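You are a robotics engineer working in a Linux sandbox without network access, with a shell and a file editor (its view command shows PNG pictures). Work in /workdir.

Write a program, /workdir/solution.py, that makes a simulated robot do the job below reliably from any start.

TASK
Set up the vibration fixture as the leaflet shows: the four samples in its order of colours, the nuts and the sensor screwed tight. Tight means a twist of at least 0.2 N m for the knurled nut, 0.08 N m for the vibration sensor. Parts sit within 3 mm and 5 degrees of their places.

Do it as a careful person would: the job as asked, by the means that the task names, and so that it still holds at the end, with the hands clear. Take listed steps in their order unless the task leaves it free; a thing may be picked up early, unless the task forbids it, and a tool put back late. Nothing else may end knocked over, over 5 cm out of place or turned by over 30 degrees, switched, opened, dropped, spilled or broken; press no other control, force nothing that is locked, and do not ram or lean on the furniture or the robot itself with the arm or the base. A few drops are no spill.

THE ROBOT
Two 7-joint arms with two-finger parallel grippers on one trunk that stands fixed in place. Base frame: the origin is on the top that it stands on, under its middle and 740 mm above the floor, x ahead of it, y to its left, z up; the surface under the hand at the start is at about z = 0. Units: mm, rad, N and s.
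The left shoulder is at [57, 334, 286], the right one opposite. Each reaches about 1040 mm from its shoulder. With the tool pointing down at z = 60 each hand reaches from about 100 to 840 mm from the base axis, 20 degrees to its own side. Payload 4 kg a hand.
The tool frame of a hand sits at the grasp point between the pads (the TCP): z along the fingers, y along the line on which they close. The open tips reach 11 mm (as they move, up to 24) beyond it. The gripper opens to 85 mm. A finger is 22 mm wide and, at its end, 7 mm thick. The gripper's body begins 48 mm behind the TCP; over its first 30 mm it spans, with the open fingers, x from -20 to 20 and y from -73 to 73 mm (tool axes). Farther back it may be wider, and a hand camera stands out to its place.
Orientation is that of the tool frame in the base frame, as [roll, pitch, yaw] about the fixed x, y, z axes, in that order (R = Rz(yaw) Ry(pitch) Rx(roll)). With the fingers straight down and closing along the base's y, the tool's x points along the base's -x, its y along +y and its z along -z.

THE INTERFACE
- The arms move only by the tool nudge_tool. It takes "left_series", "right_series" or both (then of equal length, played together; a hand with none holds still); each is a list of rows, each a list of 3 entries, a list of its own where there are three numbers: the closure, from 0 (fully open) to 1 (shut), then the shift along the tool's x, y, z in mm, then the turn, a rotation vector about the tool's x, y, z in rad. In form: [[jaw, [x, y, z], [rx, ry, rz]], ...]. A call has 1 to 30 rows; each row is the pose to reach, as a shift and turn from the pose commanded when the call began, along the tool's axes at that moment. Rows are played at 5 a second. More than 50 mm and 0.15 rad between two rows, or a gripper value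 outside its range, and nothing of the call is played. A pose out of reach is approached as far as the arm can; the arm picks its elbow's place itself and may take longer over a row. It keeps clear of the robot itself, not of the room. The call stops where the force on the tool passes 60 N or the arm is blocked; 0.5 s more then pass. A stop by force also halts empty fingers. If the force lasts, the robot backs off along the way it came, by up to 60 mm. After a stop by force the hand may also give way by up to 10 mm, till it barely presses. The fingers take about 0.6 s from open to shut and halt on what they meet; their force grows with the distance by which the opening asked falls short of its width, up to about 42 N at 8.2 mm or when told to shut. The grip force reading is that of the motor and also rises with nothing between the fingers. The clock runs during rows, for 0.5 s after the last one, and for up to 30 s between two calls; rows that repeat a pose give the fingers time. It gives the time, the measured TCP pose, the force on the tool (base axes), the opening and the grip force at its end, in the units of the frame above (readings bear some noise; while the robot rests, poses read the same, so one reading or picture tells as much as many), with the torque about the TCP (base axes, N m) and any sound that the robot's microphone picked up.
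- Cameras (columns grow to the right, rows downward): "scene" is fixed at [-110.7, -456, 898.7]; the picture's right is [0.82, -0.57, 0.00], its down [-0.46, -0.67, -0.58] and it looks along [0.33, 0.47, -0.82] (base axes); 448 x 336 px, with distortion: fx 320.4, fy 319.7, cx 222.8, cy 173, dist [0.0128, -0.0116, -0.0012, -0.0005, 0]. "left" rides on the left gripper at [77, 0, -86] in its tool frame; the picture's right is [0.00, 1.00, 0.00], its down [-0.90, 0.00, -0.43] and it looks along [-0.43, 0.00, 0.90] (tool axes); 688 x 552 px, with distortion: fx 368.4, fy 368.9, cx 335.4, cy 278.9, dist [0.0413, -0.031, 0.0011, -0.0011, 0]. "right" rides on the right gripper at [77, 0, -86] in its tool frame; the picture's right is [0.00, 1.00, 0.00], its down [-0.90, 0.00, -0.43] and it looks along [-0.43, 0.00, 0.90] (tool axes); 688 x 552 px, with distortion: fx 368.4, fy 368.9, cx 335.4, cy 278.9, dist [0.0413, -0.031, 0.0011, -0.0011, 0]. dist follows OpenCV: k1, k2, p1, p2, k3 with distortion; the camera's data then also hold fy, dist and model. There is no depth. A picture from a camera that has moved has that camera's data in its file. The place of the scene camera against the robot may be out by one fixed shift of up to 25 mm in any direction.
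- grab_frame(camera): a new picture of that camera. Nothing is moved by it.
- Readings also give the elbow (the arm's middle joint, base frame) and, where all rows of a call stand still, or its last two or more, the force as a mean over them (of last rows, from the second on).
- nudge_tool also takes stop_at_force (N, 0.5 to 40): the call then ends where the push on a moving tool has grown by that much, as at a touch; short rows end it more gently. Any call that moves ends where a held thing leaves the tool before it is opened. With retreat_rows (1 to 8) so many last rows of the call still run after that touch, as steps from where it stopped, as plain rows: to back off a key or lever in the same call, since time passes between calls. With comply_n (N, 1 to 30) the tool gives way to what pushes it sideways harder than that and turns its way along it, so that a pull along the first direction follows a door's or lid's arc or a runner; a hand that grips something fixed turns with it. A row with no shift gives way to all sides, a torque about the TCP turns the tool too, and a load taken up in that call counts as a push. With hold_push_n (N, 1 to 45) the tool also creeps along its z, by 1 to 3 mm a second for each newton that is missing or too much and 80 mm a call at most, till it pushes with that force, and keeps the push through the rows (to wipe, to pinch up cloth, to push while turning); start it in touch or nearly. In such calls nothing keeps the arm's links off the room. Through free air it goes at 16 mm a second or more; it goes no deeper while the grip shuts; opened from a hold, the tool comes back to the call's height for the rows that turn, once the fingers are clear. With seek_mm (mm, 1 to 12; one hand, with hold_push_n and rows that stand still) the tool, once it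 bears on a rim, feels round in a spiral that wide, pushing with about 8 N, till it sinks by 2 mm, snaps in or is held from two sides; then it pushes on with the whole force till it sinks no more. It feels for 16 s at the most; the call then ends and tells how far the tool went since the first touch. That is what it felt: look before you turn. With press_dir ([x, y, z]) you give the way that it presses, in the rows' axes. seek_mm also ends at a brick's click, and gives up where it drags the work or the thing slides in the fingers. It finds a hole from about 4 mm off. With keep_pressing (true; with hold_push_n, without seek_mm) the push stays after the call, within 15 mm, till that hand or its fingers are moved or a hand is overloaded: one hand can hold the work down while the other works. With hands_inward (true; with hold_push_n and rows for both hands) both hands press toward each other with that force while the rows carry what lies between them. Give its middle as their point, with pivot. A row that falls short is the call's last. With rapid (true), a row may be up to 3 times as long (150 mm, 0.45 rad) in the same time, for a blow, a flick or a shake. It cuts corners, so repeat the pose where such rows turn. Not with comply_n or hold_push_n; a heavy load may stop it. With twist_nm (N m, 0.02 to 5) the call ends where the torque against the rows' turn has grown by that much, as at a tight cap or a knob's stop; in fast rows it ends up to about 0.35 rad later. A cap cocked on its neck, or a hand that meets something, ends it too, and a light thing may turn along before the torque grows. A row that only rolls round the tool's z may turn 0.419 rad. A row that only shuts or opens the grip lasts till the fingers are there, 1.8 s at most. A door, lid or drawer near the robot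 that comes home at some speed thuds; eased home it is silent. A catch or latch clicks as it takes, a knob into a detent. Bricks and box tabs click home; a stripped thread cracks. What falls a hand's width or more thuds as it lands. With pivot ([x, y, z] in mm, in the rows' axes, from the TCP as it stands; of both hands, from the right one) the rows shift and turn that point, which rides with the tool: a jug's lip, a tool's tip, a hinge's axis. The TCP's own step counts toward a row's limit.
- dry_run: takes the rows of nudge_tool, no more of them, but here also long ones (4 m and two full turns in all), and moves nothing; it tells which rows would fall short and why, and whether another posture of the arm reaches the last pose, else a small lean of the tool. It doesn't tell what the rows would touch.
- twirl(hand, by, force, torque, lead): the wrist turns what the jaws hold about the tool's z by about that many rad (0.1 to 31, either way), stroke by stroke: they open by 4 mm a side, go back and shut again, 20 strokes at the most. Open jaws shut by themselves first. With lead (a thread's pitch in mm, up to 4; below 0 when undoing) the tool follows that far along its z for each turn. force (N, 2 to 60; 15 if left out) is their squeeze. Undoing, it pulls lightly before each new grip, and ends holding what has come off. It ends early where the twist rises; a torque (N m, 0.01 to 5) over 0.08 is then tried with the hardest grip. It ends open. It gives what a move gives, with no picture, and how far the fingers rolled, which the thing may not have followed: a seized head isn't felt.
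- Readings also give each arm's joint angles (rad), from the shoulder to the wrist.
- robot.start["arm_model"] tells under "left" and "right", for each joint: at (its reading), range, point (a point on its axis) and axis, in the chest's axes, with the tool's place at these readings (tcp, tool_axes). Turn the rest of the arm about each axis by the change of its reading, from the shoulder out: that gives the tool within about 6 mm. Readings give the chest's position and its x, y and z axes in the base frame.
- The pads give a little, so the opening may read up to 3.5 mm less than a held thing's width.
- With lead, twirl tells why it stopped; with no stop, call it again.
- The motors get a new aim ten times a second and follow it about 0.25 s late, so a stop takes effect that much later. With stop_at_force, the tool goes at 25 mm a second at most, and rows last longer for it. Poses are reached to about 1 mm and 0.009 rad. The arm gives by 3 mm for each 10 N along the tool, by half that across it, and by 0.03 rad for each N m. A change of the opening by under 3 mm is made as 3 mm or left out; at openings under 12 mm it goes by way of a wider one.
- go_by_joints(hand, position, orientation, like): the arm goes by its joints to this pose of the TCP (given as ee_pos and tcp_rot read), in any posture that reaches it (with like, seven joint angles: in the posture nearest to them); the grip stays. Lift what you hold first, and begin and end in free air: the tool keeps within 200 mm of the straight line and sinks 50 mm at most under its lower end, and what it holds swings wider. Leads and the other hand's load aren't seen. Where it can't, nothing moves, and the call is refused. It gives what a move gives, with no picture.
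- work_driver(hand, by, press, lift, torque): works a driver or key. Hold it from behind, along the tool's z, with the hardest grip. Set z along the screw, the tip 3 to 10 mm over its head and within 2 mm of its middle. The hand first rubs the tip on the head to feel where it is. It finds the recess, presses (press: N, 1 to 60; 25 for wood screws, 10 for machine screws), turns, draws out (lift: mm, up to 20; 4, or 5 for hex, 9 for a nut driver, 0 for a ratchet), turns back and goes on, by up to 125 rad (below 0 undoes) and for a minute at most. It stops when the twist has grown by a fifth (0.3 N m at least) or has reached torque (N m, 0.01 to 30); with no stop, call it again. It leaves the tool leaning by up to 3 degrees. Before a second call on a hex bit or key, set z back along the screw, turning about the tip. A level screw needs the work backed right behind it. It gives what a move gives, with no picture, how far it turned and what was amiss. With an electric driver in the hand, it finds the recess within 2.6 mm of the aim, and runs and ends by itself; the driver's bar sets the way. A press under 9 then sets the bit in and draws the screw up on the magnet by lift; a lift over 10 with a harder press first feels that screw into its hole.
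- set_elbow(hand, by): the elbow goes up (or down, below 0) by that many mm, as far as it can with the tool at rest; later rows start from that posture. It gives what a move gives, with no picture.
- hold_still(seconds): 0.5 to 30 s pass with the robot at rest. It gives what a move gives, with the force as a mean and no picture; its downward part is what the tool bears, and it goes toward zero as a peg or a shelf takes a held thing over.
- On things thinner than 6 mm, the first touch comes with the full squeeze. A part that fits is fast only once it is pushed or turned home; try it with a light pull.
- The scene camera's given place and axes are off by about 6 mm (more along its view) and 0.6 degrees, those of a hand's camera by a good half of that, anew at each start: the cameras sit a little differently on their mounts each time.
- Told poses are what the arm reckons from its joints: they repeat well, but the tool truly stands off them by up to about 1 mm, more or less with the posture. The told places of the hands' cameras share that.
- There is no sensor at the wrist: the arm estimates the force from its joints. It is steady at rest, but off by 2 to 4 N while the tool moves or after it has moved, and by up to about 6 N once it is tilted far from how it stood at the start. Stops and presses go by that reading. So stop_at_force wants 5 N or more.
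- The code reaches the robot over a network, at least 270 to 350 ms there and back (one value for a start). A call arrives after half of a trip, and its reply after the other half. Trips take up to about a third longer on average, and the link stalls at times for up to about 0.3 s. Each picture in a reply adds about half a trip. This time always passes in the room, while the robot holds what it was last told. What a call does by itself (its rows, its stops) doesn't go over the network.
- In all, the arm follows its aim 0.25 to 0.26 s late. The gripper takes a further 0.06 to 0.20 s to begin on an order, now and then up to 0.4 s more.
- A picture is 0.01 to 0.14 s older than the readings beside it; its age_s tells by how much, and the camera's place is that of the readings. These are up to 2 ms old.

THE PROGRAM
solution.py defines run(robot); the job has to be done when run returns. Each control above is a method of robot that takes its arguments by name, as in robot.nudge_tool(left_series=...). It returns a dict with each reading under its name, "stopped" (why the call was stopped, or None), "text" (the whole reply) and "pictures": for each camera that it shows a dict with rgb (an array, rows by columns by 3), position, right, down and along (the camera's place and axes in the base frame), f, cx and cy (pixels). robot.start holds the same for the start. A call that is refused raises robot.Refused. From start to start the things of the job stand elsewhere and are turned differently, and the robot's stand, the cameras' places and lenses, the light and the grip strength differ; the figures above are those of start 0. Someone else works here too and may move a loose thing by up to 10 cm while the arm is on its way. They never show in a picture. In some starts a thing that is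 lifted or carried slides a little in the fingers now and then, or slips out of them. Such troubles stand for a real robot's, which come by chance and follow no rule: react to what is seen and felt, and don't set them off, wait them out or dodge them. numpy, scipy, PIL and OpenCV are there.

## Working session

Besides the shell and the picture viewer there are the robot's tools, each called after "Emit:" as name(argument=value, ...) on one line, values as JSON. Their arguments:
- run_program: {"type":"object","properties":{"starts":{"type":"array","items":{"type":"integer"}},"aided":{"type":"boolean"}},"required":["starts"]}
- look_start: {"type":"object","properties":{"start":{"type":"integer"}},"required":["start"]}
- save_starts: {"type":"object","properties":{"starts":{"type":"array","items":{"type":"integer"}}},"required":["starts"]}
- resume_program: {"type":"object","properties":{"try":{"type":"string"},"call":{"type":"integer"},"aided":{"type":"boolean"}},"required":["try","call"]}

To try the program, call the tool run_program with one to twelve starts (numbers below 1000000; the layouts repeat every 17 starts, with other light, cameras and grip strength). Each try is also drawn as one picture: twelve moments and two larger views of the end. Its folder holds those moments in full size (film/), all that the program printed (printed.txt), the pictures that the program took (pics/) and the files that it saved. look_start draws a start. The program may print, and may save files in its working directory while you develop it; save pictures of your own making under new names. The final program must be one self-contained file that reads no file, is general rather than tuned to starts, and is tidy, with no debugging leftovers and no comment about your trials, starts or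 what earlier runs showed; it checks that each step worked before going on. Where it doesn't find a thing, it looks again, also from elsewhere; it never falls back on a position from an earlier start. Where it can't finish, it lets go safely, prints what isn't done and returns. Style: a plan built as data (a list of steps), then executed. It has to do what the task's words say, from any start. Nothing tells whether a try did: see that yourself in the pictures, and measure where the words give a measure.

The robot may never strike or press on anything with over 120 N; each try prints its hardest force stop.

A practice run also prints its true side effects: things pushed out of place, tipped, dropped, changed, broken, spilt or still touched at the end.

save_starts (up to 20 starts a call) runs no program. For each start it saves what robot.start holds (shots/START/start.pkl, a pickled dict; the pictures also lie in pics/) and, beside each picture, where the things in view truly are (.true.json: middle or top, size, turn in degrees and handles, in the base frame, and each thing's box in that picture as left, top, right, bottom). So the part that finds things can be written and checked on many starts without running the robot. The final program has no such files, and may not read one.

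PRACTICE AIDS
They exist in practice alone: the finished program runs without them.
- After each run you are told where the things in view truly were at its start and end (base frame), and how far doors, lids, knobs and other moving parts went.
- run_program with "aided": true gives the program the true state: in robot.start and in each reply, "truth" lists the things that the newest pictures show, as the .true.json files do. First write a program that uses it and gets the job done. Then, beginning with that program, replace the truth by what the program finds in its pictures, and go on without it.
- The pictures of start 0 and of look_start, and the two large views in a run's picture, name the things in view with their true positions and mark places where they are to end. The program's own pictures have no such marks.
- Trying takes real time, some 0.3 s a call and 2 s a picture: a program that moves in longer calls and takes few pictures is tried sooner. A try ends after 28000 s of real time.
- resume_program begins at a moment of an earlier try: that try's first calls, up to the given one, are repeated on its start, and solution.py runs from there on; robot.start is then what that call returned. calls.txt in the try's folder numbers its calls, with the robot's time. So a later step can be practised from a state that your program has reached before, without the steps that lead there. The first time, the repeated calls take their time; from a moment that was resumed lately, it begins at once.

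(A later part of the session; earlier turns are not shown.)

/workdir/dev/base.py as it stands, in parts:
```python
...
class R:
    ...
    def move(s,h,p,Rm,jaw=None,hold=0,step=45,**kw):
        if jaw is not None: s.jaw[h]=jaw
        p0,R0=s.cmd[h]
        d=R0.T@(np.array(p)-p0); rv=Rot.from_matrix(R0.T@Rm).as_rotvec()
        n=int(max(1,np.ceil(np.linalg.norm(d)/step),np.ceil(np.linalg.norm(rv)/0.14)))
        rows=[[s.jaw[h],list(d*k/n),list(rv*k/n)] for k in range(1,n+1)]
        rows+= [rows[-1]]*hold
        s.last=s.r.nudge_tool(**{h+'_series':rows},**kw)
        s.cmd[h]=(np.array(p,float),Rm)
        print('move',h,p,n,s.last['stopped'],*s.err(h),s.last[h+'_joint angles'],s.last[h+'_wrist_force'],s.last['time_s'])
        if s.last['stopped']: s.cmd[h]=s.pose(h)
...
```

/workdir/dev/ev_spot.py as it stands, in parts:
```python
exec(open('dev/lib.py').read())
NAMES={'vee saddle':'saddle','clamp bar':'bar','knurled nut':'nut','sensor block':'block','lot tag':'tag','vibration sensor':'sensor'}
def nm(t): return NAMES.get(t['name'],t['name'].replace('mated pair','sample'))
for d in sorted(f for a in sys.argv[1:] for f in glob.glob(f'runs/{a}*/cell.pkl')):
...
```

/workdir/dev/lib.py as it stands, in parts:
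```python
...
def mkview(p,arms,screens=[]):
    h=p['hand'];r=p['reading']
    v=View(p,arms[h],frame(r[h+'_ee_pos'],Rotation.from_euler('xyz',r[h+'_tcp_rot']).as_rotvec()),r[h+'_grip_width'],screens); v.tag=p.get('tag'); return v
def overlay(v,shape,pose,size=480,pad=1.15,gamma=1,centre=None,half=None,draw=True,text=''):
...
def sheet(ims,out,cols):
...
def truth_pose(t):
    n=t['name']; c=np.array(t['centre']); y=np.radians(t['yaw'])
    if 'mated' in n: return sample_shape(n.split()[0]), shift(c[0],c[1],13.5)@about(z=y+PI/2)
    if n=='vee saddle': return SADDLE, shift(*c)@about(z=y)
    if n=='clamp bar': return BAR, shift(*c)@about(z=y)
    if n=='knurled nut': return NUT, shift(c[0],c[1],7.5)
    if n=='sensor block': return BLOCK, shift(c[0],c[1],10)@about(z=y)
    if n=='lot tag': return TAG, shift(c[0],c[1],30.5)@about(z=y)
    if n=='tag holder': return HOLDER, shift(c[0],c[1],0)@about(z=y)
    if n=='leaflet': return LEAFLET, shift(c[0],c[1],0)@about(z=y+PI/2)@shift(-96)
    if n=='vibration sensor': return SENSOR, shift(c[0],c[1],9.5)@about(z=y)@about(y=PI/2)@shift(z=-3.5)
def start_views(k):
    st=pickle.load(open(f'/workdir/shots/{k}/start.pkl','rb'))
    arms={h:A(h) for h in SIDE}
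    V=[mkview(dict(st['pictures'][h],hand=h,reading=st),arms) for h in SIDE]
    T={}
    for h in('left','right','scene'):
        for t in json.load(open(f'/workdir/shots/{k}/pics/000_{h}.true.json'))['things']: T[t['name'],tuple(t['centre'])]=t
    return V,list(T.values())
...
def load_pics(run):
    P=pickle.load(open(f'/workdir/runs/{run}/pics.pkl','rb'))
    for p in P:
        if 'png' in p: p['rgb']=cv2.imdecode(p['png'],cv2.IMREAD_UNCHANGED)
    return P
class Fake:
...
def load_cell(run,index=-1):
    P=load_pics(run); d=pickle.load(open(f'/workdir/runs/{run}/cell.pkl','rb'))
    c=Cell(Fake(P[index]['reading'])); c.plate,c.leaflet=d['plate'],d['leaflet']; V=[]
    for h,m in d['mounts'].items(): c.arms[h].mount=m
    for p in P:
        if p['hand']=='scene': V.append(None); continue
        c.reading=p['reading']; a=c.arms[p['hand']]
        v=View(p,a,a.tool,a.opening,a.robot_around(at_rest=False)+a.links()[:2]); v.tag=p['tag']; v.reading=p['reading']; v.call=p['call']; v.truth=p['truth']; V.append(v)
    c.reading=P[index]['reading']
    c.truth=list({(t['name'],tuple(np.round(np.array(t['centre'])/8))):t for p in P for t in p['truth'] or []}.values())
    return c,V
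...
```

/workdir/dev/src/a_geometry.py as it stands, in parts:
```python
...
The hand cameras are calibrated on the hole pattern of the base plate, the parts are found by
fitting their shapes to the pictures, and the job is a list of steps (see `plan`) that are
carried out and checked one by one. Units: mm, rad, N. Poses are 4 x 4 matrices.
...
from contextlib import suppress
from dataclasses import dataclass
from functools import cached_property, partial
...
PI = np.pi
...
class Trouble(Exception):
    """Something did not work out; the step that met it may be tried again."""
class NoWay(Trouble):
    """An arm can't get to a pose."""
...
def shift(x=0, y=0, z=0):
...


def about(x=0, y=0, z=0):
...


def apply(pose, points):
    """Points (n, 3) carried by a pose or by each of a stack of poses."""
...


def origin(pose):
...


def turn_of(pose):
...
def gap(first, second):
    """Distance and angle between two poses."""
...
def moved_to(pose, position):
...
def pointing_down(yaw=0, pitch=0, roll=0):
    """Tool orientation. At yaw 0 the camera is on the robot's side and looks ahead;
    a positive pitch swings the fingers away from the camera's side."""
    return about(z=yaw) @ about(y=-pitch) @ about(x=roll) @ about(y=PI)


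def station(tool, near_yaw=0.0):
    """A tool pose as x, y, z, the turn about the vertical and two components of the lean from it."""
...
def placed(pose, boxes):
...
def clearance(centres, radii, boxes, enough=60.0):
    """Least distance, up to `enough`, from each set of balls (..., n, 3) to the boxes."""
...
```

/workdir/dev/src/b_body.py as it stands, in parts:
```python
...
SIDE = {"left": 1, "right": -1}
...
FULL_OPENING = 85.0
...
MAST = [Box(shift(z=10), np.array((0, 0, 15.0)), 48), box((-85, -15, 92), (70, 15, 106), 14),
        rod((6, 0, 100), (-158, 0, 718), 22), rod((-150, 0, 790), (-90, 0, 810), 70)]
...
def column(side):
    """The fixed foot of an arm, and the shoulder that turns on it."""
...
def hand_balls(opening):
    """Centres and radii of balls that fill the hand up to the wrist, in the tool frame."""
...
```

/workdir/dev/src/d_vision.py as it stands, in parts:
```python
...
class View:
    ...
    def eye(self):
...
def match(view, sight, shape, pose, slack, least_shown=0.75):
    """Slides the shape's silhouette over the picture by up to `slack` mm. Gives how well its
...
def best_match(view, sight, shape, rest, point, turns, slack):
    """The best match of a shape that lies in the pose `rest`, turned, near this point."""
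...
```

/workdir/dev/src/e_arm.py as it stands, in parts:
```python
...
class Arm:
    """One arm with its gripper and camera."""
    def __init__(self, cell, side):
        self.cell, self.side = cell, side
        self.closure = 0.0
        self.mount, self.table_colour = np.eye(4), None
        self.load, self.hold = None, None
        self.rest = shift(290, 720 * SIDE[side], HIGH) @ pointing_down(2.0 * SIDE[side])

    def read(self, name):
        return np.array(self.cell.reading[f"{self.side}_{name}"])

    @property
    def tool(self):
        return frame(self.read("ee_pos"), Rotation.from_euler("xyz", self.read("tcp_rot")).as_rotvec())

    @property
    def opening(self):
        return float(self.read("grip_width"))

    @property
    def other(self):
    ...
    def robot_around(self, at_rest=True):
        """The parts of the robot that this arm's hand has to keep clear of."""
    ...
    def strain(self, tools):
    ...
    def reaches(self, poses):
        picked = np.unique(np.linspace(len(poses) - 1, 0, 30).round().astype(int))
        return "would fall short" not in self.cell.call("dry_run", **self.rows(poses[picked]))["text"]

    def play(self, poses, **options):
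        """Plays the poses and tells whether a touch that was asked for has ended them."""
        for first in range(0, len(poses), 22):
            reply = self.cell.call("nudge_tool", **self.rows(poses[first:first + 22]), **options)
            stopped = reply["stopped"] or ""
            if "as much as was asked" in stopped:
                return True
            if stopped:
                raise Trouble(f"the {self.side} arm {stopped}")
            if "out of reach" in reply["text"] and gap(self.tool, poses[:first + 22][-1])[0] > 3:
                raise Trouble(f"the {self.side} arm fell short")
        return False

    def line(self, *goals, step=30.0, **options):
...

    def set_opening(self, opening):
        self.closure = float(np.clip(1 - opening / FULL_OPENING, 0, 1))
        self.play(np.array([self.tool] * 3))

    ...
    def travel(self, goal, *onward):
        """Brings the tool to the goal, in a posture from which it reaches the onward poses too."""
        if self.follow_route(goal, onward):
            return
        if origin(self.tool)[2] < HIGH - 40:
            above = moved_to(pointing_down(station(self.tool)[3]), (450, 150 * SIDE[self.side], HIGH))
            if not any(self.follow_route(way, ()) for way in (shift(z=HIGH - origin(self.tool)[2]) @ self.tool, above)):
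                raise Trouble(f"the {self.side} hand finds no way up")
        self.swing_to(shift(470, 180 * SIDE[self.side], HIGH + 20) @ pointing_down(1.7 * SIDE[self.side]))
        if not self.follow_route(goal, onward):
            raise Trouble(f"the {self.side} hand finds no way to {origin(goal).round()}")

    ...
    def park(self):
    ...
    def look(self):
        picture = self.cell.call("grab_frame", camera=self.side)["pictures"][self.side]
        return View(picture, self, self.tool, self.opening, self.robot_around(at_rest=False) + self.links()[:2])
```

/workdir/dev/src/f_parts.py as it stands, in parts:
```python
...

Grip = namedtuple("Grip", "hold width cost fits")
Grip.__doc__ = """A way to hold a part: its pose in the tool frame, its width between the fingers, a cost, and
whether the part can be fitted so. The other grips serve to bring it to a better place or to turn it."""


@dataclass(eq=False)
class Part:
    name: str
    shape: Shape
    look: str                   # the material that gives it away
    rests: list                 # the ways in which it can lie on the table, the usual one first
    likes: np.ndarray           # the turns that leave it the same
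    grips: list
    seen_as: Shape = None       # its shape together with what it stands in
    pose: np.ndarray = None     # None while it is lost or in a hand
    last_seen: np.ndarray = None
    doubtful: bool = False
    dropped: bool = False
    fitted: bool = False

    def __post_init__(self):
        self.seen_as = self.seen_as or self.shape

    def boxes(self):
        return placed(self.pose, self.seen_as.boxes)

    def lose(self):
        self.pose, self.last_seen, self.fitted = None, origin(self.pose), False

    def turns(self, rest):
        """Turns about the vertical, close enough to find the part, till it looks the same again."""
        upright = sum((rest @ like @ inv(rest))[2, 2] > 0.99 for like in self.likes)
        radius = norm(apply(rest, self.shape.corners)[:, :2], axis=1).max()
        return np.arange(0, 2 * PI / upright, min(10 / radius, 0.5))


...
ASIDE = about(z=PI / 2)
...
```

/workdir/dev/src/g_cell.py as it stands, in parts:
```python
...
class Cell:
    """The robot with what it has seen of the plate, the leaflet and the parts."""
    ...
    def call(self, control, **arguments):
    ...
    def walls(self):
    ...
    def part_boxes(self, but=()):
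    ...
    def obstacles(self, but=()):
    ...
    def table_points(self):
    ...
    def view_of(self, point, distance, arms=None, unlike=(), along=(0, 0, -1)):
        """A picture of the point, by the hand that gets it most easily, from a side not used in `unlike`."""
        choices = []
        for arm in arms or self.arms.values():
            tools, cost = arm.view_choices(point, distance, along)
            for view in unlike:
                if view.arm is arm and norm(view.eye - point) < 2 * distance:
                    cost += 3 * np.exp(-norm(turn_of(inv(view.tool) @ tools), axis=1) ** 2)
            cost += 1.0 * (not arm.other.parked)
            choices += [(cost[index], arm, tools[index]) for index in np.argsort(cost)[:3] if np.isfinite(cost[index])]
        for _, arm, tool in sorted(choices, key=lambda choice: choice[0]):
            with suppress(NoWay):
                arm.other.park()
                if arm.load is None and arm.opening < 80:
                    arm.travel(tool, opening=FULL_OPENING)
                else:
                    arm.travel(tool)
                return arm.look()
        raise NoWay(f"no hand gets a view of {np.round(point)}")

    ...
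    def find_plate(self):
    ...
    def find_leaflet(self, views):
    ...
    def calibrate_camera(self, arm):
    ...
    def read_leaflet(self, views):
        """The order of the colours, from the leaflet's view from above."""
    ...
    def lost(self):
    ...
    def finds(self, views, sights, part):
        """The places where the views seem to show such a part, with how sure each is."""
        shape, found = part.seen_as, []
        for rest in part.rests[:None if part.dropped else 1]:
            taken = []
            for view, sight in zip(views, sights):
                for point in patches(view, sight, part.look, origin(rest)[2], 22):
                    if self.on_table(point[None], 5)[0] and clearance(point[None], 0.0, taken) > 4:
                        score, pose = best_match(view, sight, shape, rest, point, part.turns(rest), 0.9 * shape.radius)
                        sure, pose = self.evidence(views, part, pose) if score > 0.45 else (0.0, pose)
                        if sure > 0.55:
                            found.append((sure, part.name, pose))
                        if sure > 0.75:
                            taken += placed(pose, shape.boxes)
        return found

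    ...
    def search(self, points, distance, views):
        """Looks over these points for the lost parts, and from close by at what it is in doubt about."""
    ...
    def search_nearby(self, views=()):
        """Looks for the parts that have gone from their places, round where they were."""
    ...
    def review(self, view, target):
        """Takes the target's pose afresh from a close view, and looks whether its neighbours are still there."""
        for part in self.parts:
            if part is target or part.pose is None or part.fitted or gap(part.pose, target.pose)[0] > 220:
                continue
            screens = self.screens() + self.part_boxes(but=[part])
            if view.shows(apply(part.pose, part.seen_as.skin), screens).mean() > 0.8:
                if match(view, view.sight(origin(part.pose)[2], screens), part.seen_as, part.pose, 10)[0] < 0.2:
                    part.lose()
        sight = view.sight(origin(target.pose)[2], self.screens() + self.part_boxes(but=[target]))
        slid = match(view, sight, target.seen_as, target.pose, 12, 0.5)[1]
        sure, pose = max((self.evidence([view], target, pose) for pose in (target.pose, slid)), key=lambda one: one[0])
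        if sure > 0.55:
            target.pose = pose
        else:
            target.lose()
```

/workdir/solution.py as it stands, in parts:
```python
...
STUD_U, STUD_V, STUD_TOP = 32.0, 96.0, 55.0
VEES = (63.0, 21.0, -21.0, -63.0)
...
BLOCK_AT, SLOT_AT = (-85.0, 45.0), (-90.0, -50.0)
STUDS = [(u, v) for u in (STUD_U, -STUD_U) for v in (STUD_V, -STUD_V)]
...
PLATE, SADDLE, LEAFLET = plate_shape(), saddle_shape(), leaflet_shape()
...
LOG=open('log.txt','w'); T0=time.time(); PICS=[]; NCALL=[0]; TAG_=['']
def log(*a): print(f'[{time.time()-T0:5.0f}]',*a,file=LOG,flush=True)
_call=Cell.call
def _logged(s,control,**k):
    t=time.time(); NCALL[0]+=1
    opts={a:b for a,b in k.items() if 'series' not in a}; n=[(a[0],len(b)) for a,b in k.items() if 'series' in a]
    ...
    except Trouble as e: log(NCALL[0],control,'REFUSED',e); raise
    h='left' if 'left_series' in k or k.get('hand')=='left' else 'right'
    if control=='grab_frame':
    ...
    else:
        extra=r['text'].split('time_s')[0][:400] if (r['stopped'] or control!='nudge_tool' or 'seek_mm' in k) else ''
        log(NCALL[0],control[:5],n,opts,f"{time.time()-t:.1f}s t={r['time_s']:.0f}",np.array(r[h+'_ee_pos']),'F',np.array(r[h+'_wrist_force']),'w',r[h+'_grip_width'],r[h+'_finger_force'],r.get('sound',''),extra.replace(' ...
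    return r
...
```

```bash
cd /workdir && python3 - <<'EOF'
def sub(f,a,b,cnt=1):
    s=open(f).read(); assert a in s,(f,a); open(f,'w').write(s.replace(a,b,cnt))
f='dev/src/g_cell.py'
sub(f,'''                if arm.load is None and arm.opening < 80:
                    arm.travel(tool, opening=FULL_OPENING)
                else:
                    arm.travel(tool)
''','''                arm.travel(tool)
''')
sub(f,'''        slid = match(view, sight, target.seen_as, target.pose, 12, 0.5)[1]
''','''        rest = moved_to(target.pose, origin(target.pose) * (0, 0, 1))
        slid = best_match(view, sight, target.seen_as, rest, origin(target.pose), target.turns(rest), 12)[1]
''')
sub(f,'''        if sure > 0.55:
            target.pose = pose''','''        if sure > 0.55:
            target.pose = pose''')
f='dev/src/f_parts.py'
sub(f,'''Grip = namedtuple("Grip", "hold width cost fits")
Grip.__doc__ = """A way to hold a part: its pose in the tool frame, its width between the fingers, a cost, and
whether the part can be fitted so. The other grips serve to bring it to a better place or to turn it."""
''','''@dataclass(eq=False)
class Grip:
    hold: np.ndarray            # the part's pose in the tool frame
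    width: float
    cost: float
    fits: bool                  # the other grips serve only to turn the part or bring it to a better place
''')
sub(f,'''    fitted: bool = False
''','''    fitted: bool = False
    failed: list = field(default_factory=list)      # the tool poses in which it could not be taken
''')
sub('dev/src/a_geometry.py','import dataclass','import dataclass, field')
f='dev/src/e_arm.py'
sub(f,'self.load, self.hold = None, None','self.load = self.grip = self.hold = None')
sub(f,'raise Trouble(f"the {self.side} arm fell short")','raise NoWay(f"the {self.side} arm fell short")')
sub(f,'raise Trouble(f"the {self.side} hand finds','raise NoWay(f"the {self.side} hand finds',3)
sub(f,'''    def set_opening(self, opening):''','''    def settle(self, goal):
        """Goes to a pose close by, and makes up for what the arm misses it by."""
        for _ in range(3):
            self.line(goal, step=12.0)
            distance, angle = gap(self.tool, goal)
            if distance < 0.2 and angle < 0.0015:
                break

    def set_opening(self, opening):''')
sub(f,'''    @property
    def parked(self):''','''    def rise(self, height):
        """Straight up, as far as the arm can."""
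        with suppress(NoWay):
            if origin(self.tool)[2] < height:
                self.line(shift(z=height - origin(self.tool)[2]) @ self.tool)

    @property
    def parked(self):''')
EOF
cat > dev/src/h_handling.py <<'EOF'
# ---------------------------------------------------------------------------------------------
# Taking parts and putting them down
# ---------------------------------------------------------------------------------------------

Reach = namedtuple("Reach", "cost like opening")
Reach.__doc__ = "How an arm gets at a part in some grip: the turn of the part that it counts on, and how wide it opens."
TOUCH = 7.0
REGRIP_COST = 6.0


def way_out(tool):
    """From a part on the table: straight up, then back along the fingers."""
    return [tool, shift(z=20) @ tool, shift(z=20) @ tool @ shift(z=-45)]


def reaches(arm, part, pose, grips, way, things, margins):
    """The best Reach for each of the grips in which the arm can follow its way from the part at this pose."""
    things, found = things + arm.robot_around(), {}
    for grip in grips:
        tools = pose @ part.likes @ inv(grip.hold)
        likes, tools = part.likes[tools[:, 2, 2] < -0.38], tools[tools[:, 2, 2] < -0.38]
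        if not len(tools):
            continue
        ways = np.stack(way(tools), 1)
        cost = grip.cost + arm.strain(ways.reshape(-1, 4, 4)).reshape(len(tools), -1).max(1)
        cost += 0.15 * norm(turn_of(inv(arm.tool) @ tools), axis=1)
        for tool in part.failed:
            cost += 4 * ((norm(origin(tools) - origin(tool), axis=1) < 20) & (norm(turn_of(inv(tool) @ tools), axis=1) < 0.3))
        dense = np.concatenate((ways, (ways[:, 1:] + ways[:, :-1]) / 2), 1)
        for extra, margin in enumerate(margins):
            centres, radii = hand_balls(grip.width + margin)
            balls = apply(dense, centres)
            room = clearance(balls, radii, things, 12.0).min(1)
            centres, radii = hand_balls(FULL_OPENING)
            room = np.minimum(room, clearance(apply(ways[:, -1], centres), radii, things, 12.0) - 3)
            total = np.where(room > 1.5, cost + extra + 3 * (1 - room / 9) ** 2, np.inf)
            total[(balls[..., 2] - hand_balls(grip.width + margin)[1]).min((1, 2)) < 1] = np.inf
            if total.min() < (found[grip].cost if grip in found else np.inf):
                found[grip] = Reach(total.min(), likes[total.argmin()], grip.width + margin)
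    return found


def on_table(arm, part, pose, grips):
    return reaches(arm, part, pose, grips, way_out, arm.cell.obstacles(but=[part]), (15, 8))


def at_seat(arm, part, seat):
    """The grips that fit a part are made to clear the fixture, so only the things round it count."""
    cell = arm.cell
    things = cell.walls() + cell.part_boxes(but=[part] + [other for other in cell.parts if other.fitted])
    return reaches(arm, part, cell.plate @ seat.pose, [grip for grip in part.grips if grip.fits], seat.way, things, (5,))


def cheapest(starts, ends):
    """The least cost, and the arm and grip, for a move between two places with these reaches."""
    moves = [(starts[arm][grip].cost + ends[arm][grip].cost + 0.7 * (not arm.other.parked), arm, grip)
             for arm in starts for grip in starts[arm] if grip in ends[arm]]
    return min(moves, key=lambda move: move[0], default=(np.inf, None, None))


def free_spots(cell, part):
    """Open places on the table, well apart, the ones nearest to the plate and the part first."""
    points = cell.table_points()
    room = clearance(points[:, None], 0.0, cell.obstacles(but=[part]) + MAST + column("left") + column("right"), 200.0)
    cost = (norm(points - origin(cell.plate), axis=1) + 0.3 * norm(points - origin(part.pose), axis=1)
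            - 4 * room.clip(max=part.shape.radius + 55) + 2 * (170 - points[:, 0]).clip(0))
    cost[(room < min(part.shape.radius + 20, 45)) | ~cell.on_table(points, part.shape.radius + 60)] = np.inf
    while np.isfinite(cost.min()):
        spot = points[cost.argmin()]
        yield spot[:2]
        cost[norm(points - spot, axis=1) < 70] = np.inf


def stopover(cell, part, starts, ends):
    """The best place to put the part down and take it anew: the cost, the arm, the first grip and the pose."""
    arms, best = cell.arms.values(), (np.inf, None, None, None)
    things = cell.obstacles(but=[part]) + MAST + column("left") + column("right")
    for index, spot in enumerate(itertools.islice(free_spots(cell, part), 25)):
        if index >= 4 and best[0] < 2 * REGRIP_COST:
            break
        for rest in part.rests:
            for yaw in part.turns(rest)[::1 + len(part.turns(rest)) // 7]:
                pose = shift(*spot) @ about(z=yaw) @ rest
                if clearance(apply(pose, part.shape.skin), 0.0, things) < 15 or origin(rest)[2] > 30:
                    continue
                onward = cheapest({arm: on_table(arm, part, pose, ends[arm]) for arm in arms}, ends)[0]
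                if onward < best[0]:
                    cost, arm, grip = cheapest(starts, {arm: on_table(arm, part, pose, starts[arm]) for arm in arms})
                    best = min(best, (cost + onward, arm, grip, pose), key=lambda move: move[0])
    return best


def look_at_load(arm):
    """Finds how the held part sits in the fingers now. Gives the view."""
    part = arm.load
    if not -4.5 < arm.opening - arm.grip.width < 2.5:
        raise Trouble(f"the {part.name} does not sit in the fingers")
    view = arm.look()
    pose, support = fit_edges([view], part.shape, view.tool @ arm.hold, (2, 0.5, 1, 0.004, 0.03, 0.01), view.tool[:3, :3])
    if support < 0.3:
        raise Trouble(f"the {part.name} can't be made out in the fingers")
    arm.hold = inv(view.tool) @ pose
    return view


def take(arm, part, grip):
    cell, seen = arm.cell, False
    arm.other.park()
    for _ in range(5):
        reach = on_table(arm, part, part.pose, [grip]).get(grip)
        if reach is None:
            raise Trouble(f"the {part.name} can't be taken as planned")
        low, above, hover = way_out(part.pose @ reach.like @ inv(grip.hold))
        part.failed.append(low)
        distance, angle = gap(arm.tool, hover)
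        if seen and distance < 8 and angle < 0.2:
            break
        arm.travel(hover, above, low)
        part.failed.pop()
        view, known = arm.look(), cell.lost()
        cell.review(view, part)
        seen = cell.lost() == known
        if not seen:
            cell.search_nearby([view])
        if part.pose is None:
            raise Trouble(f"the {part.name} is no longer where it was")
    else:
        raise Trouble(f"the {part.name} does not stay put")
    arm.set_opening(reach.opening)
    arm.line(hover)
    if arm.line(above, low, step=12.0, stop_at_force=TOUCH + 3):
        raise Trouble(f"the fingers met something on their way to the {part.name}")
    arm.set_opening(0)
    if not -4.5 < arm.opening - grip.width < 2.5:
        arm.set_opening(reach.opening)
        part.lose()
        raise Trouble(f"the fingers did not close on the {part.name} as they should")
    if part.seen_as is not part.shape:
        cell.holder, part.seen_as = part.pose, part.shape
    arm.load, arm.grip, arm.hold = part, grip, grip.hold
    part.pose, part.failed = None, []
    arm.line(above, hover, step=12.0)
    look_at_load(arm)


def let_go(arm, opening):
    part = arm.load
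    part.pose, arm.load = arm.tool @ arm.hold, None
    arm.set_opening(opening)


def put_down(arm, pose):
    part, grip = arm.load, arm.grip
    reach = on_table(arm, part, pose, [grip]).get(grip)
    if reach is None:
        raise NoWay(f"the {part.name} can't be put down as planned")
    arm.travel(*way_out(pose @ reach.like @ inv(arm.hold))[::-1])
    look_at_load(arm)
    low, above, hover = way_out(pose @ reach.like @ inv(arm.hold))
    arm.line(hover, above, step=15.0)
    arm.line(shift(z=-1) @ low, step=6.0, stop_at_force=TOUCH)
    let_go(arm, reach.opening)
    part.pose = pose
    arm.line(*way_out(arm.tool)[1:], step=12.0)
    arm.set_opening(FULL_OPENING)


def fetch(cell, seat):
    """Gets a part for the seat into a hand, in a grip in which it can be fitted. Gives the arm."""
    arms = cell.arms.values()
    for _ in range(3):
        parts = [part for part in cell.parts if part.name == seat.kind and not part.fitted]
        if all(part.pose is None for part in parts):
            cell.search_nearby()
        for distance in (440, 320):
            if all(part.pose is None for part in parts):
                cell.search(cell.table_points(), distance, [])
        ends = {arm: at_seat(arm, parts[0], seat) for arm in arms}
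        choices = []
        for part in parts:
            if part.pose is not None:
                ends = {arm: at_seat(arm, part, seat) for arm in arms}
                starts = {arm: on_table(arm, part, part.pose, part.grips) for arm in arms}
                choices.append((*cheapest(starts, ends), part, starts, ends))
        if not choices:
            raise Trouble(f"no {seat.kind} is to be found")
        choices.sort(key=lambda choice: choice[0])
        cost, arm, grip, part, _, _ = choices[0]
        pose = None
        if cost > REGRIP_COST + 4:
            for *_, other, starts, ends in choices:
                detour = stopover(cell, other, starts, ends)
                if detour[0] + REGRIP_COST < cost:
                    (cost, arm, grip, pose), part = detour, other
                    break
        if arm is None:
            raise NoWay(f"no hand can get at the {seat.kind}")
        take(arm, part, grip)
        if pose is None:
            return arm
        put_down(arm, pose)
    raise Trouble(f"the {seat.kind} does not come into a good grip")


EOF
cat > dev/src/i_job.py <<'EOF'
# ---------------------------------------------------------------------------------------------
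# The job
# ---------------------------------------------------------------------------------------------

@dataclass(eq=False)
class Seat:
    """A part's place on the fixture."""
    kind: str
    pose: np.ndarray            # in the plate's frame
    depth: float                # how far above its place the part first meets the fixture
    pitch: float = 0.0          # of its thread
    torque: float = 0.0
    base: "Seat" = None         # the part that it sits on, if that is a better guide than the plate
    part: Part = None

    def way(self, tool):
        """The poses that the tool goes through, from the seat outwards."""
        turned_on = [tool @ about(z=angle) for angle in (1.6, 0.8) if self.pitch]
        return [*turned_on, tool, shift(z=self.depth + 20) @ tool]


def seat_in(view, seat):
    """The seat's pose as this very picture shows it."""
    arm, cell = view.arm, view.arm.cell
    load = [] if arm.load is None else placed(view.tool @ arm.hold, arm.load.shape.boxes)
    if seat.base is None:
        plate, support = fit_edges([view], PLATE, cell.plate, (1.5, 1.5, 0.6, 0.003, 0.003, 0.01), cell.plate[:3, :3],
                                   load + cell.part_boxes())
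        return plate @ seat.pose
    base = seat.base.part
    pose, support = fit_edges([view], base.shape, cell.plate @ seat.base.pose, (1.5, 1.5, 0.5, 0, 0, 0.02),
                              screens=load + cell.part_boxes(but=[base]))
    return pose @ inv(seat.base.pose) @ seat.pose


def line_up(arm, seat, like):
    """Brings the held part just over its seat. Gives the tool's pose with the part at home."""
    for attempt in range(4):
        home = seat_in(look_at_load(arm), seat) @ like @ inv(arm.hold)
        if seat.pitch:
            home = moved_to(pointing_down(station(home)[3]), origin(home))
            home = shift(*(origin(home @ arm.hold @ inv(like)) - origin(home @ arm.hold))) @ home
        goal = shift(z=seat.depth + 3) @ home
        distance, angle = gap(arm.tool, goal)
        if attempt and norm((origin(goal) - origin(arm.tool))[:2]) < 0.25 and angle < 0.003:
            break
        arm.settle(goal)
    return home


def fit(cell, seat):
    arm = fetch(cell, seat)
    part = arm.load
    like = at_seat(arm, part, seat)[arm.grip].like
    arm.travel(*seat.way(cell.plate @ seat.pose @ like @ inv(arm.hold))[::-1])
    for attempt in range(4):
        home = line_up(arm, seat, like)
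        if seat.pitch:
            break
        arm.line(shift(z=-1.5) @ moved_to(arm.tool, np.r_[origin(arm.tool)[:2], origin(home)[2]]), step=4.0,
                 stop_at_force=TOUCH)
        if origin(arm.tool)[2] - origin(home)[2] < 2:
            break
        arm.line(shift(z=seat.depth + 6 + origin(home)[2] - origin(arm.tool)[2]) @ arm.tool, step=6.0)
    else:
        raise Trouble(f"the {part.name} does not go home")
    if seat.pitch:
        arm.line(shift(z=-8) @ arm.tool, step=2.0, stop_at_force=TOUCH)
        cell.call("twirl", hand=arm.side, by=6.3, force=20, torque=0.06, lead=seat.pitch)
        arm.look()
        for _ in range(4):
            cell.call("twirl", hand=arm.side, by=25, force=20, torque=0.06, lead=seat.pitch)
            if origin(arm.tool)[2] - origin(home)[2] < 1:
                break
    let_go(arm, arm.grip.width + 5)
    part.pose, part.fitted, seat.part = cell.plate @ seat.pose, True, part
    arm.rise(130)
    arm.set_opening(FULL_OPENING)
    arm.look()


def plan(colours):
    """The leaflet's steps, each an action and the seat that it is about."""
    rows = (STUD_U, -STUD_U)
    saddles = [Seat("saddle", shift(u, 0, 10) @ ASIDE, STUD_TOP) for u in rows]
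    samples = [Seat(f"{colour} sample", shift(0, v, 22.7), 22) for colour, v in zip(colours, VEES)]
    bars = [Seat("bar", shift(u, 0, 37.7) @ ASIDE, STUD_TOP - 31.7) for u in rows]
    nuts = [Seat("nut", shift(u, v, 51.2), STUD_TOP - 43.7, pitch=1.25, torque=0.35) for u, v in STUDS]
    block_seat = Seat("block", shift(*BLOCK_AT, 10) @ ASIDE, 12)
    sensor_seat = Seat("sensor", shift(*BLOCK_AT, 33), 7, pitch=0.8, torque=0.15, base=block_seat)
    tag_seat = Seat("tag", shift(*SLOT_AT, 22.5) @ ASIDE, 15)
    return [(fit, seat) for seat in (*saddles, *samples, *bars, *nuts, block_seat, sensor_seat, tag_seat)]


def get_bearings(cell):
    """Finds the plate, calibrates the cameras, reads the leaflet and finds the parts. Gives the colours' order."""
    for arm in cell.arms.values():
        arm.rise(385)
    views = cell.find_plate()
    cell.find_leaflet(views)
    for arm in sorted(cell.arms.values(), key=lambda arm: arm.parked):
        views += cell.calibrate_camera(arm)
    colours = cell.read_leaflet(views)
    cell.search(cell.table_points(), 440, views)
    return colours


EOF
cat > dev/hooks.py <<'EOF'


import time,pickle,traceback,os,base64,zlib
np.set_printoptions(precision=2,suppress=True,linewidth=200)
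LOG=open('log.txt','w'); T0=time.time(); PICS=[]; NCALL=[0]; TAG_=['']; FITS=[]; CELL=[None]
def log(*a): print(f'[{time.time()-T0:5.0f}]',*a,file=LOG,flush=True)
def p6(T): return f"{origin(T)} {np.degrees(turn_of(T))}"
_call=Cell.call
def _logged(s,control,**k):
    t=time.time(); NCALL[0]+=1; CELL[0]=s
    opts={a:b for a,b in k.items() if 'series' not in a and a not in('like','orientation')}; n=''.join(a[0]+str(len(b)) for a,b in k.items() if 'series' in a)
    try: r=_call(s,control,**k)
    except Trouble as e: log(NCALL[0],control,'REFUSED',e); raise
    h='left' if 'left_series' in k or k.get('hand')=='left' else 'right'
    if control=='grab_frame':
        p=dict(r['pictures'][k['camera']],hand=k['camera'],tag=TAG_[0],call=NCALL[0],truth=r.get('truth'),mount=s.arms[k['camera']].mount if k['camera'] in SIDE else None,reading={a:b for a,b in s.reading.items() if a not in('pictures','truth')})
        p['png']=cv2.imencode('.png',p.pop('rgb'))[1]; PICS.append(p)
        log(NCALL[0],'PIC',len(PICS)-1,k['camera'])
    elif control=='dry_run':
        if 'fall short' in r['text']: log(NCALL[0],'dry',r['text'][:100])
    else:
        extra=' '.join(l for l in r['text'].split('\n') if not l.startswith(('left_','right_','chest','time_s')))[:420] if (r['stopped'] or control!='nudge_tool' or 'seek_mm' in k or 'sound' in r['text'] or 'heard' in r['text']) else ''
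        log(NCALL[0],control[:5],n,opts or '',f"t={r['time_s']:.0f}",np.array(r[h+'_ee_pos']),'F',np.array(r[h+'_wrist_force']),'M',np.array(r[h+'_moment']),'w',r[h+'_grip_width'],extra.replace('\n',' '))
    return r
Cell.call=_logged
SHAPES={id(v):k for k,v in list(globals().items()) if isinstance(v,Shape)}
_fit=fit_edges
def fit_edges(views,shape,pose,spread,axes=np.eye(3),screens=()):
    r=_fit(views,shape,pose,spread,axes,screens)
    if len(views)==1 and TAG_[0] and getattr(views[0],'index',-1)==len(PICS)-1:
        name=SHAPES.get(id(shape),'sample'); d=r[0]@inv(pose)
        FITS.append((len(PICS)-1,name,pose,r[0],r[1],spread,axes,list(map(tuple,screens))))
        log('    fit',name,axes.T@(origin(r[0])-origin(pose)),np.degrees(axes.T@turn_of(d)),f'{r[1]:.2f}')
    return r
_look=Arm.look
def _look2(s):
    v=_look(s); v.index=len(PICS)-1; return v
Arm.look=_look2
def wrap_log(name,show=lambda *a,**k:''):
    f=globals()[name]
    def g(*a,**k):
        log('>',name,show(*a,**k))
        try: return f(*a,**k)
        except Trouble as e: log('< TROUBLE',name,e); raise
    g.__name__=name; globals()[name]=g
wrap_log('take',lambda arm,part,grip:f'{arm.side} {part.name} {origin(part.pose).round()} grip {part.grips.index(grip)}')
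wrap_log('put_down',lambda arm,pose:p6(pose))
wrap_log('line_up')
def save_pics():
    c=CELL[0]
    pickle.dump(PICS,open('pics.pkl','wb')); pickle.dump(FITS,open('fits.pkl','wb')); pickle.dump(STATES,open('states.pkl','wb'))
    pickle.dump(dict(plate=c.plate,leaflet=c.leaflet,mounts={h:a.mount for h,a in c.arms.items()}),open('cell.pkl','wb'))
STATES={}
def dump_state(c,colours,steps,k):
    STATES[k]=dict(call=NCALL[0],k=k,colours=colours,plate=c.plate,leaflet=c.leaflet,holder=c.holder,
        arms={h:(a.mount,a.table_colour,a.closure) for h,a in c.arms.items()},
        parts=[(p.pose,p.last_seen,p.dropped,p.fitted,p.seen_as is p.shape) for p in c.parts],
        seats=[None if s.part is None else c.parts.index(s.part) for _,s in steps])
def load_state(c,S):
    c.plate,c.leaflet,c.holder=S['plate'],S['leaflet'],S['holder']; NCALL[0]=S['call']
    for h,a in c.arms.items(): a.mount,a.table_colour,a.closure=S['arms'][h]
    for p,(p.pose,p.last_seen,p.dropped,p.fitted,bare) in zip(c.parts,S['parts']):
        if bare: p.seen_as=p.shape
    steps=plan(S['colours'])
    for (_,s),i in zip(steps,S['seats']): s.part=None if i is None else c.parts[i]
    return S['colours'],steps,S['k']
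EOF
cat > dev/x_steps.py <<'EOF'
def run(robot):
    c=Cell(robot); CELL[0]=c
    try:
        if 'RESUME' in globals(): colours,steps,k0=load_state(c,pickle.loads(base64.b64decode(RESUME)))
        else:
            colours=get_bearings(c); steps=plan(colours); k0=0
            log('plate',p6(c.plate),[p6(a.mount) for a in c.arms.values()],colours)
            for p in c.parts: log('part',p.name,None if p.pose is None else origin(p.pose).round())
        for k,(action,seat) in list(enumerate(steps))[k0:globals().get('LAST',99)]:
            dump_state(c,colours,steps,k); TAG_[0]=f'{k} {seat.kind}'; log('=== STEP',k,seat.kind,'call',NCALL[0])
            action(c,seat)
        dump_state(c,colours,steps,k+1)
    except Exception as e:
        log(traceback.format_exc()); print('FAIL',TAG_[0],repr(e))
    finally: save_pics()
EOF
cat > dev/resume.py <<'EOF'
import sys,pickle,base64
S=pickle.load(open(f'/workdir/runs/{sys.argv[1]}/states.pkl','rb'))[int(sys.argv[2])]
open('/workdir/dev/resume_data.py','w').write(f'RESUME={base64.b64encode(pickle.dumps(S))!r}\nLAST={sys.argv[3] if len(sys.argv)>3 else 99}\n'); print('resume at call',S['call'])
EOF
cat > dev/t.py <<'EOF'
exec(open('dev/lib.py').read())
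NAMES={'vee saddle':'saddle','clamp bar':'bar','knurled nut':'nut','sensor block':'block','lot tag':'tag','vibration sensor':'sensor'}
def nm(t): return NAMES.get(t['name'],t['name'].replace('mated pair','sample'))
for k in map(int,sys.argv[1:]):
    V,T=start_views(k); st=pickle.load(open(f'/workdir/shots/{k}/start.pkl','rb'))
    c=Cell(Fake(st)); x,y,a={2:(249,-200,0),8:(250,100,0),15:(200,-130,0),6:(318,105,-45),16:(318,105,-45)}.get(k,(300,50,0))
    c.plate=shift(x,y,18)@about(z=np.radians(a)); c.leaflet=c.plate@shift(175,100,-18)
    for t in T:
        if t['name']=='leaflet': c.leaflet=truth_pose(t)[1]
        p=next((p for p in c.parts if p.name==nm(t) and p.pose is None),None)
        if p and all(q.pose is None or norm(origin(q.pose)-t['centre'])>12 for q in c.parts): p.pose=truth_pose(t)[1]
    out=[]; t0=time.time()
    for _,seat in plan(['red','blue','white','green']):
        if _ is not fit: continue
        arms=c.arms.values(); ch=[]
        for p in c.parts:
            if p.name==seat.kind and not p.fitted and p.pose is not None:
                ends={arm:at_seat(arm,p,seat) for arm in arms}; starts={arm:on_table(arm,p,p.pose,p.grips) for arm in arms}
                ch.append((*cheapest(starts,ends),p,starts,ends))
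        if not ch: out.append(seat.kind[:4]+'?'); continue
        cost,arm,grip,p,starts,ends=min(ch,key=lambda x:x[0]); s=f'{seat.kind[:4]}:{arm.side[0] if arm else "-"}{cost:.0f}'
        if cost>10:
            t=time.time(); d=stopover(c,p,starts,ends); s+=f'/via {d[0]:.0f} {d[1].side[0]+str(p.grips.index(d[2])) if d[1] else (origin(p.pose).round(),[len(e) for e in starts.values()],[len(e) for e in ends.values()])} {time.time()-t:.0f}s'
        out.append(s); p.pose=c.plate@seat.pose; p.fitted=True; seat.part=p
    print(k,' '.join(out),f'{time.time()-t0:.0f}s',flush=True)
EOF
(OMP_NUM_THREADS=1 timeout 550 python3 dev/t.py 0 1 2 3 4 5 6 7 > /tmp/a.txt 2>&1 &  OMP_NUM_THREADS=1 timeout 550 python3 dev/t.py 8 9 10 11 12 13 14 15 16 >/tmp/b.txt 2>&1; wait); cat /tmp/a.txt /tmp/b.txt
```

```text
0 sadd:r1 sadd:l2 red :r1 blue:l1 whit:r1 gree:l1 bar:l1 bar:l2 nut:r1 nut:r1 nut:l1 nut:r1 bloc:r1 sens:-inf/via 3 r2 1s tag:l1 5s
1 sadd:r1 sadd:r1 red :r1 blue:r1 whit:l1 gree:l1 bar:l1 bar:l1 nut:r1 nut:l1 nut:-inf/via 2 l4 1s nut:-inf/via 2 l4 1s bloc:l1 sens:-inf/via inf (array([101.,   7.,  10.]), [0, 0], [1, 1]) 2s tag:r1 7s
2 sadd:r1 sadd:l1 red :r1 blue:l1 whit:r1 gree:r1 bar:r1 bar:r2 nut:l1 nut:l1 nut:r2 nut? bloc:r2 sens:-inf/via inf (array([   9., -491.,   10.]), [0, 0], [1, 0]) 1s tag:-inf/via inf (array([ 354., -480.,   30.]), [1, 6], [2, 0]) 1s 5s
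3 sadd:r1 sadd:r1 red :-inf/via 3 r4 2s blue:r1 whit:l1 gree:l1 bar:l1 bar:l2 nut:r1 nut:r1 nut:r1 nut:l1 bloc:r1 sens:-inf/via inf (array([318., -87.,  10.]), [0, 0], [1, 1]) 2s tag:r1 8s
4 sadd:l1 sadd:l1 red :r1 blue:l1 whit:r1 gree:l1 bar:l2 bar:l5 nut:r1 nut:l1 nut:l1 nut:r1 bloc:l2 sens:-inf/via inf (array([321., -96.,  10.]), [0, 0], [1, 1]) 2s tag:r1 6s
5 sadd:r1 sadd:r1 red :l1 blue:l1 whit:r1 gree:r1 bar:l2 bar:l2 nut:r1 nut:l1 nut:r3 nut:-inf/via 2 r2 1s bloc:r1 sens:-inf/via 2 l4 2s tag:r1 6s
6 sadd:l1 sadd:l1 red :l2 blue:r1 whit:l1 gree:r1 bar:l1 bar:l1 nut:r1 nut:l1 nut:-inf/via 2 r4 1s nut? bloc:r3 sens:-inf/via 2 l3 1s tag:l2 5s
7 sadd:r1 sadd:l3 red :l1 blue:l1 whit:r1 gree:l1 bar:l1 bar:l2 nut:r1 nut:r1 nut:l1 nut:-inf/via 2 l4 1s bloc:r1 sens:-inf/via 4 l2 1s tag:r1 5s
8 sadd:r1 sadd:l2 red :l1 blue:l1 whit:-inf/via inf (array([177., -37.,  14.]), [0, 0], [3, 3]) 7s gree:l1 bar:l1 bar:l1 nut:r1 nut:r1 nut:-inf/via 2 l0 1s nut? bloc:r1 sens:-inf/via inf (array([ 276., -395.,   10.]), [0, 0], [0, 1]) 1s tag:l1 12s
9 sadd:r1 sadd:l2 red :l1 blue:-inf/via inf (array([  25., -256.,   14.]), [0, 0], [3, 3]) 7s whit:l2 gree:-inf/via inf (array([ 538., -132.,   14.]), [0, 0], [3, 3]) 7s bar:l1 bar:l2 nut:r1 nut:l1 nut:l1 nut? bloc:l1 sens:-inf/via inf (array([152.,  28.,  10.]), [0, 0], [1, 1]) 2s tag:r1 20s
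10 sadd:l1 sadd:l2 red :-inf/via 3 r3 2s blue:l1 whit:l1 gree:l1 bar:l2 bar:l5 nut:r1 nut:r1 nut:l1 nut:-inf/via 2 l4 1s bloc:r1 sens:-inf/via 2 l3 2s tag:r1 8s
11 sadd:r1 sadd:l1 red :r1 blue:r1 whit:l2 gree:l1 bar:r1 bar:l1 nut:r1 nut:l1 nut:l1 nut? bloc:l1 sens:-inf/via 2 l2 1s tag:r1 4s
12 sadd:l1 sadd:l1 red :r1 blue:r1 whit:l1 gree:l1 bar:l1 bar:l2 nut:l1 nut:l1 nut:l1 nut:r1 bloc:r1 sens:-inf/via inf (array([ 206., -376.,   10.]), [0, 0], [1, 1]) 2s tag:r1 6s
13 sadd:r1 sadd:r1 red :r1 blue:-inf/via 3 r5 1s whit:l1 gree:r1 bar:l1 bar:l2 nut:r1 nut:r1 nut:l1 nut:l1 bloc:r1 sens:-inf/via 2 l4 1s tag:l1 6s
14 sadd:l2 sadd:-inf/via 6 r7 1s red :r1 blue:r1 whit:r1 gree:l1 bar:l1 bar:l2 nut:r1 nut:r1 nut:l1 nut:-inf/via 2 l3 1s bloc:l3 sens:-inf/via inf (array([  -7., -205.,   10.]), [0, 0], [1, 1]) 2s tag:r1 7s
15 sadd:l1 sadd:l1 red :l1 blue:-inf/via 3 r4 1s whit:r1 gree:l3 bar:r1 bar:r1 nut:r1 nut:l1 nut:-inf/via inf (array([  86., -111.,    8.]), [0, 0], [1, 1]) 1s nut? bloc:l2 sens:-inf/via inf (array([ -18., -328.,   10.]), [0, 0], [1, 1]) 2s tag:r4 7s
16 sadd:l1 sadd:r2 red :r1 blue:r1 whit:l1 gree:l1 bar:l1 bar:l1 nut:r1 nut:l1 nut:l1 nut? bloc:-inf/via 5 l16 2s sens:-inf/via inf (array([305., -87.,  10.]), [1, 0], [1, 1]) 3s tag:l3 8s
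```

```bash
cd /workdir && cat >> dev/lib.py <<'EOF'
NAMES={'vee saddle':'saddle','clamp bar':'bar','knurled nut':'nut','sensor block':'block','lot tag':'tag','vibration sensor':'sensor'}
def nm(t): return NAMES.get(t['name'],t['name'].replace('mated pair','sample'))
def truth_cell(k):
    V,T=start_views(k); st=pickle.load(open(f'/workdir/shots/{k}/start.pkl','rb'))
    c=Cell(Fake(st)); x,y,a={2:(249,-200,0),8:(250,100,0),15:(200,-130,0),6:(318,105,-45),16:(318,105,-45)}.get(k,(300,50,0))
    c.plate=shift(x,y,18)@about(z=np.radians(a)); c.leaflet=c.plate@shift(175,100,-18)
    for t in T:
        if t['name']=='leaflet': c.leaflet=truth_pose(t)[1]
        p=next((p for p in c.parts if p.name==nm(t) and p.pose is None),None)
        if p and all(q.pose is None or norm(origin(q.pose)-t['centre'])>12 for q in c.parts): p.pose=truth_pose(t)[1]
    return c
def draw_cell(c,s=0.55):
    im=Image.new('RGB',(int(1200*s),int(950*s)),'white'); d=ImageDraw.Draw(im)
    px=lambda P:np.c_[600-P[:,1],750-P[:,0]]*s
    def poly(P,col): d.polygon([tuple(q) for q in cv2.convexHull(px(P).astype(np.float32))[:,0]],outline=col)
    for b in c.screens()+MAST+column('left')+column('right'):
        a=np.arange(16)*PI/8; P=apply(b.pose,np.array(list(itertools.product((-1,1),repeat=3)))*b.half)
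        poly((P[:,None]+b.radius*np.c_[np.cos(a),np.sin(a),0*a]).reshape(-1,3),'grey')
    for p in c.parts:
        if p.pose is not None:
            for so in p.seen_as.solids: poly(apply(p.pose,so.points),{'steel':'purple','grey':'black','white':'cyan','yellow':'orange',None:'black'}.get(so.look,so.look))
    return im
EOF
cat > dev/t2.py <<'EOF'
exec(open('dev/lib.py').read())
ims=[]
for k in (1,2,3,8,9,15,16,12,14):
    im=draw_cell(truth_cell(k)); ImageDraw.Draw(im).text((5,5),str(k),fill='red'); ims.append(im)
sheet(ims,'dev/m1.png',3)
EOF
python3 dev/t2.py
```

```text
(no output)
```

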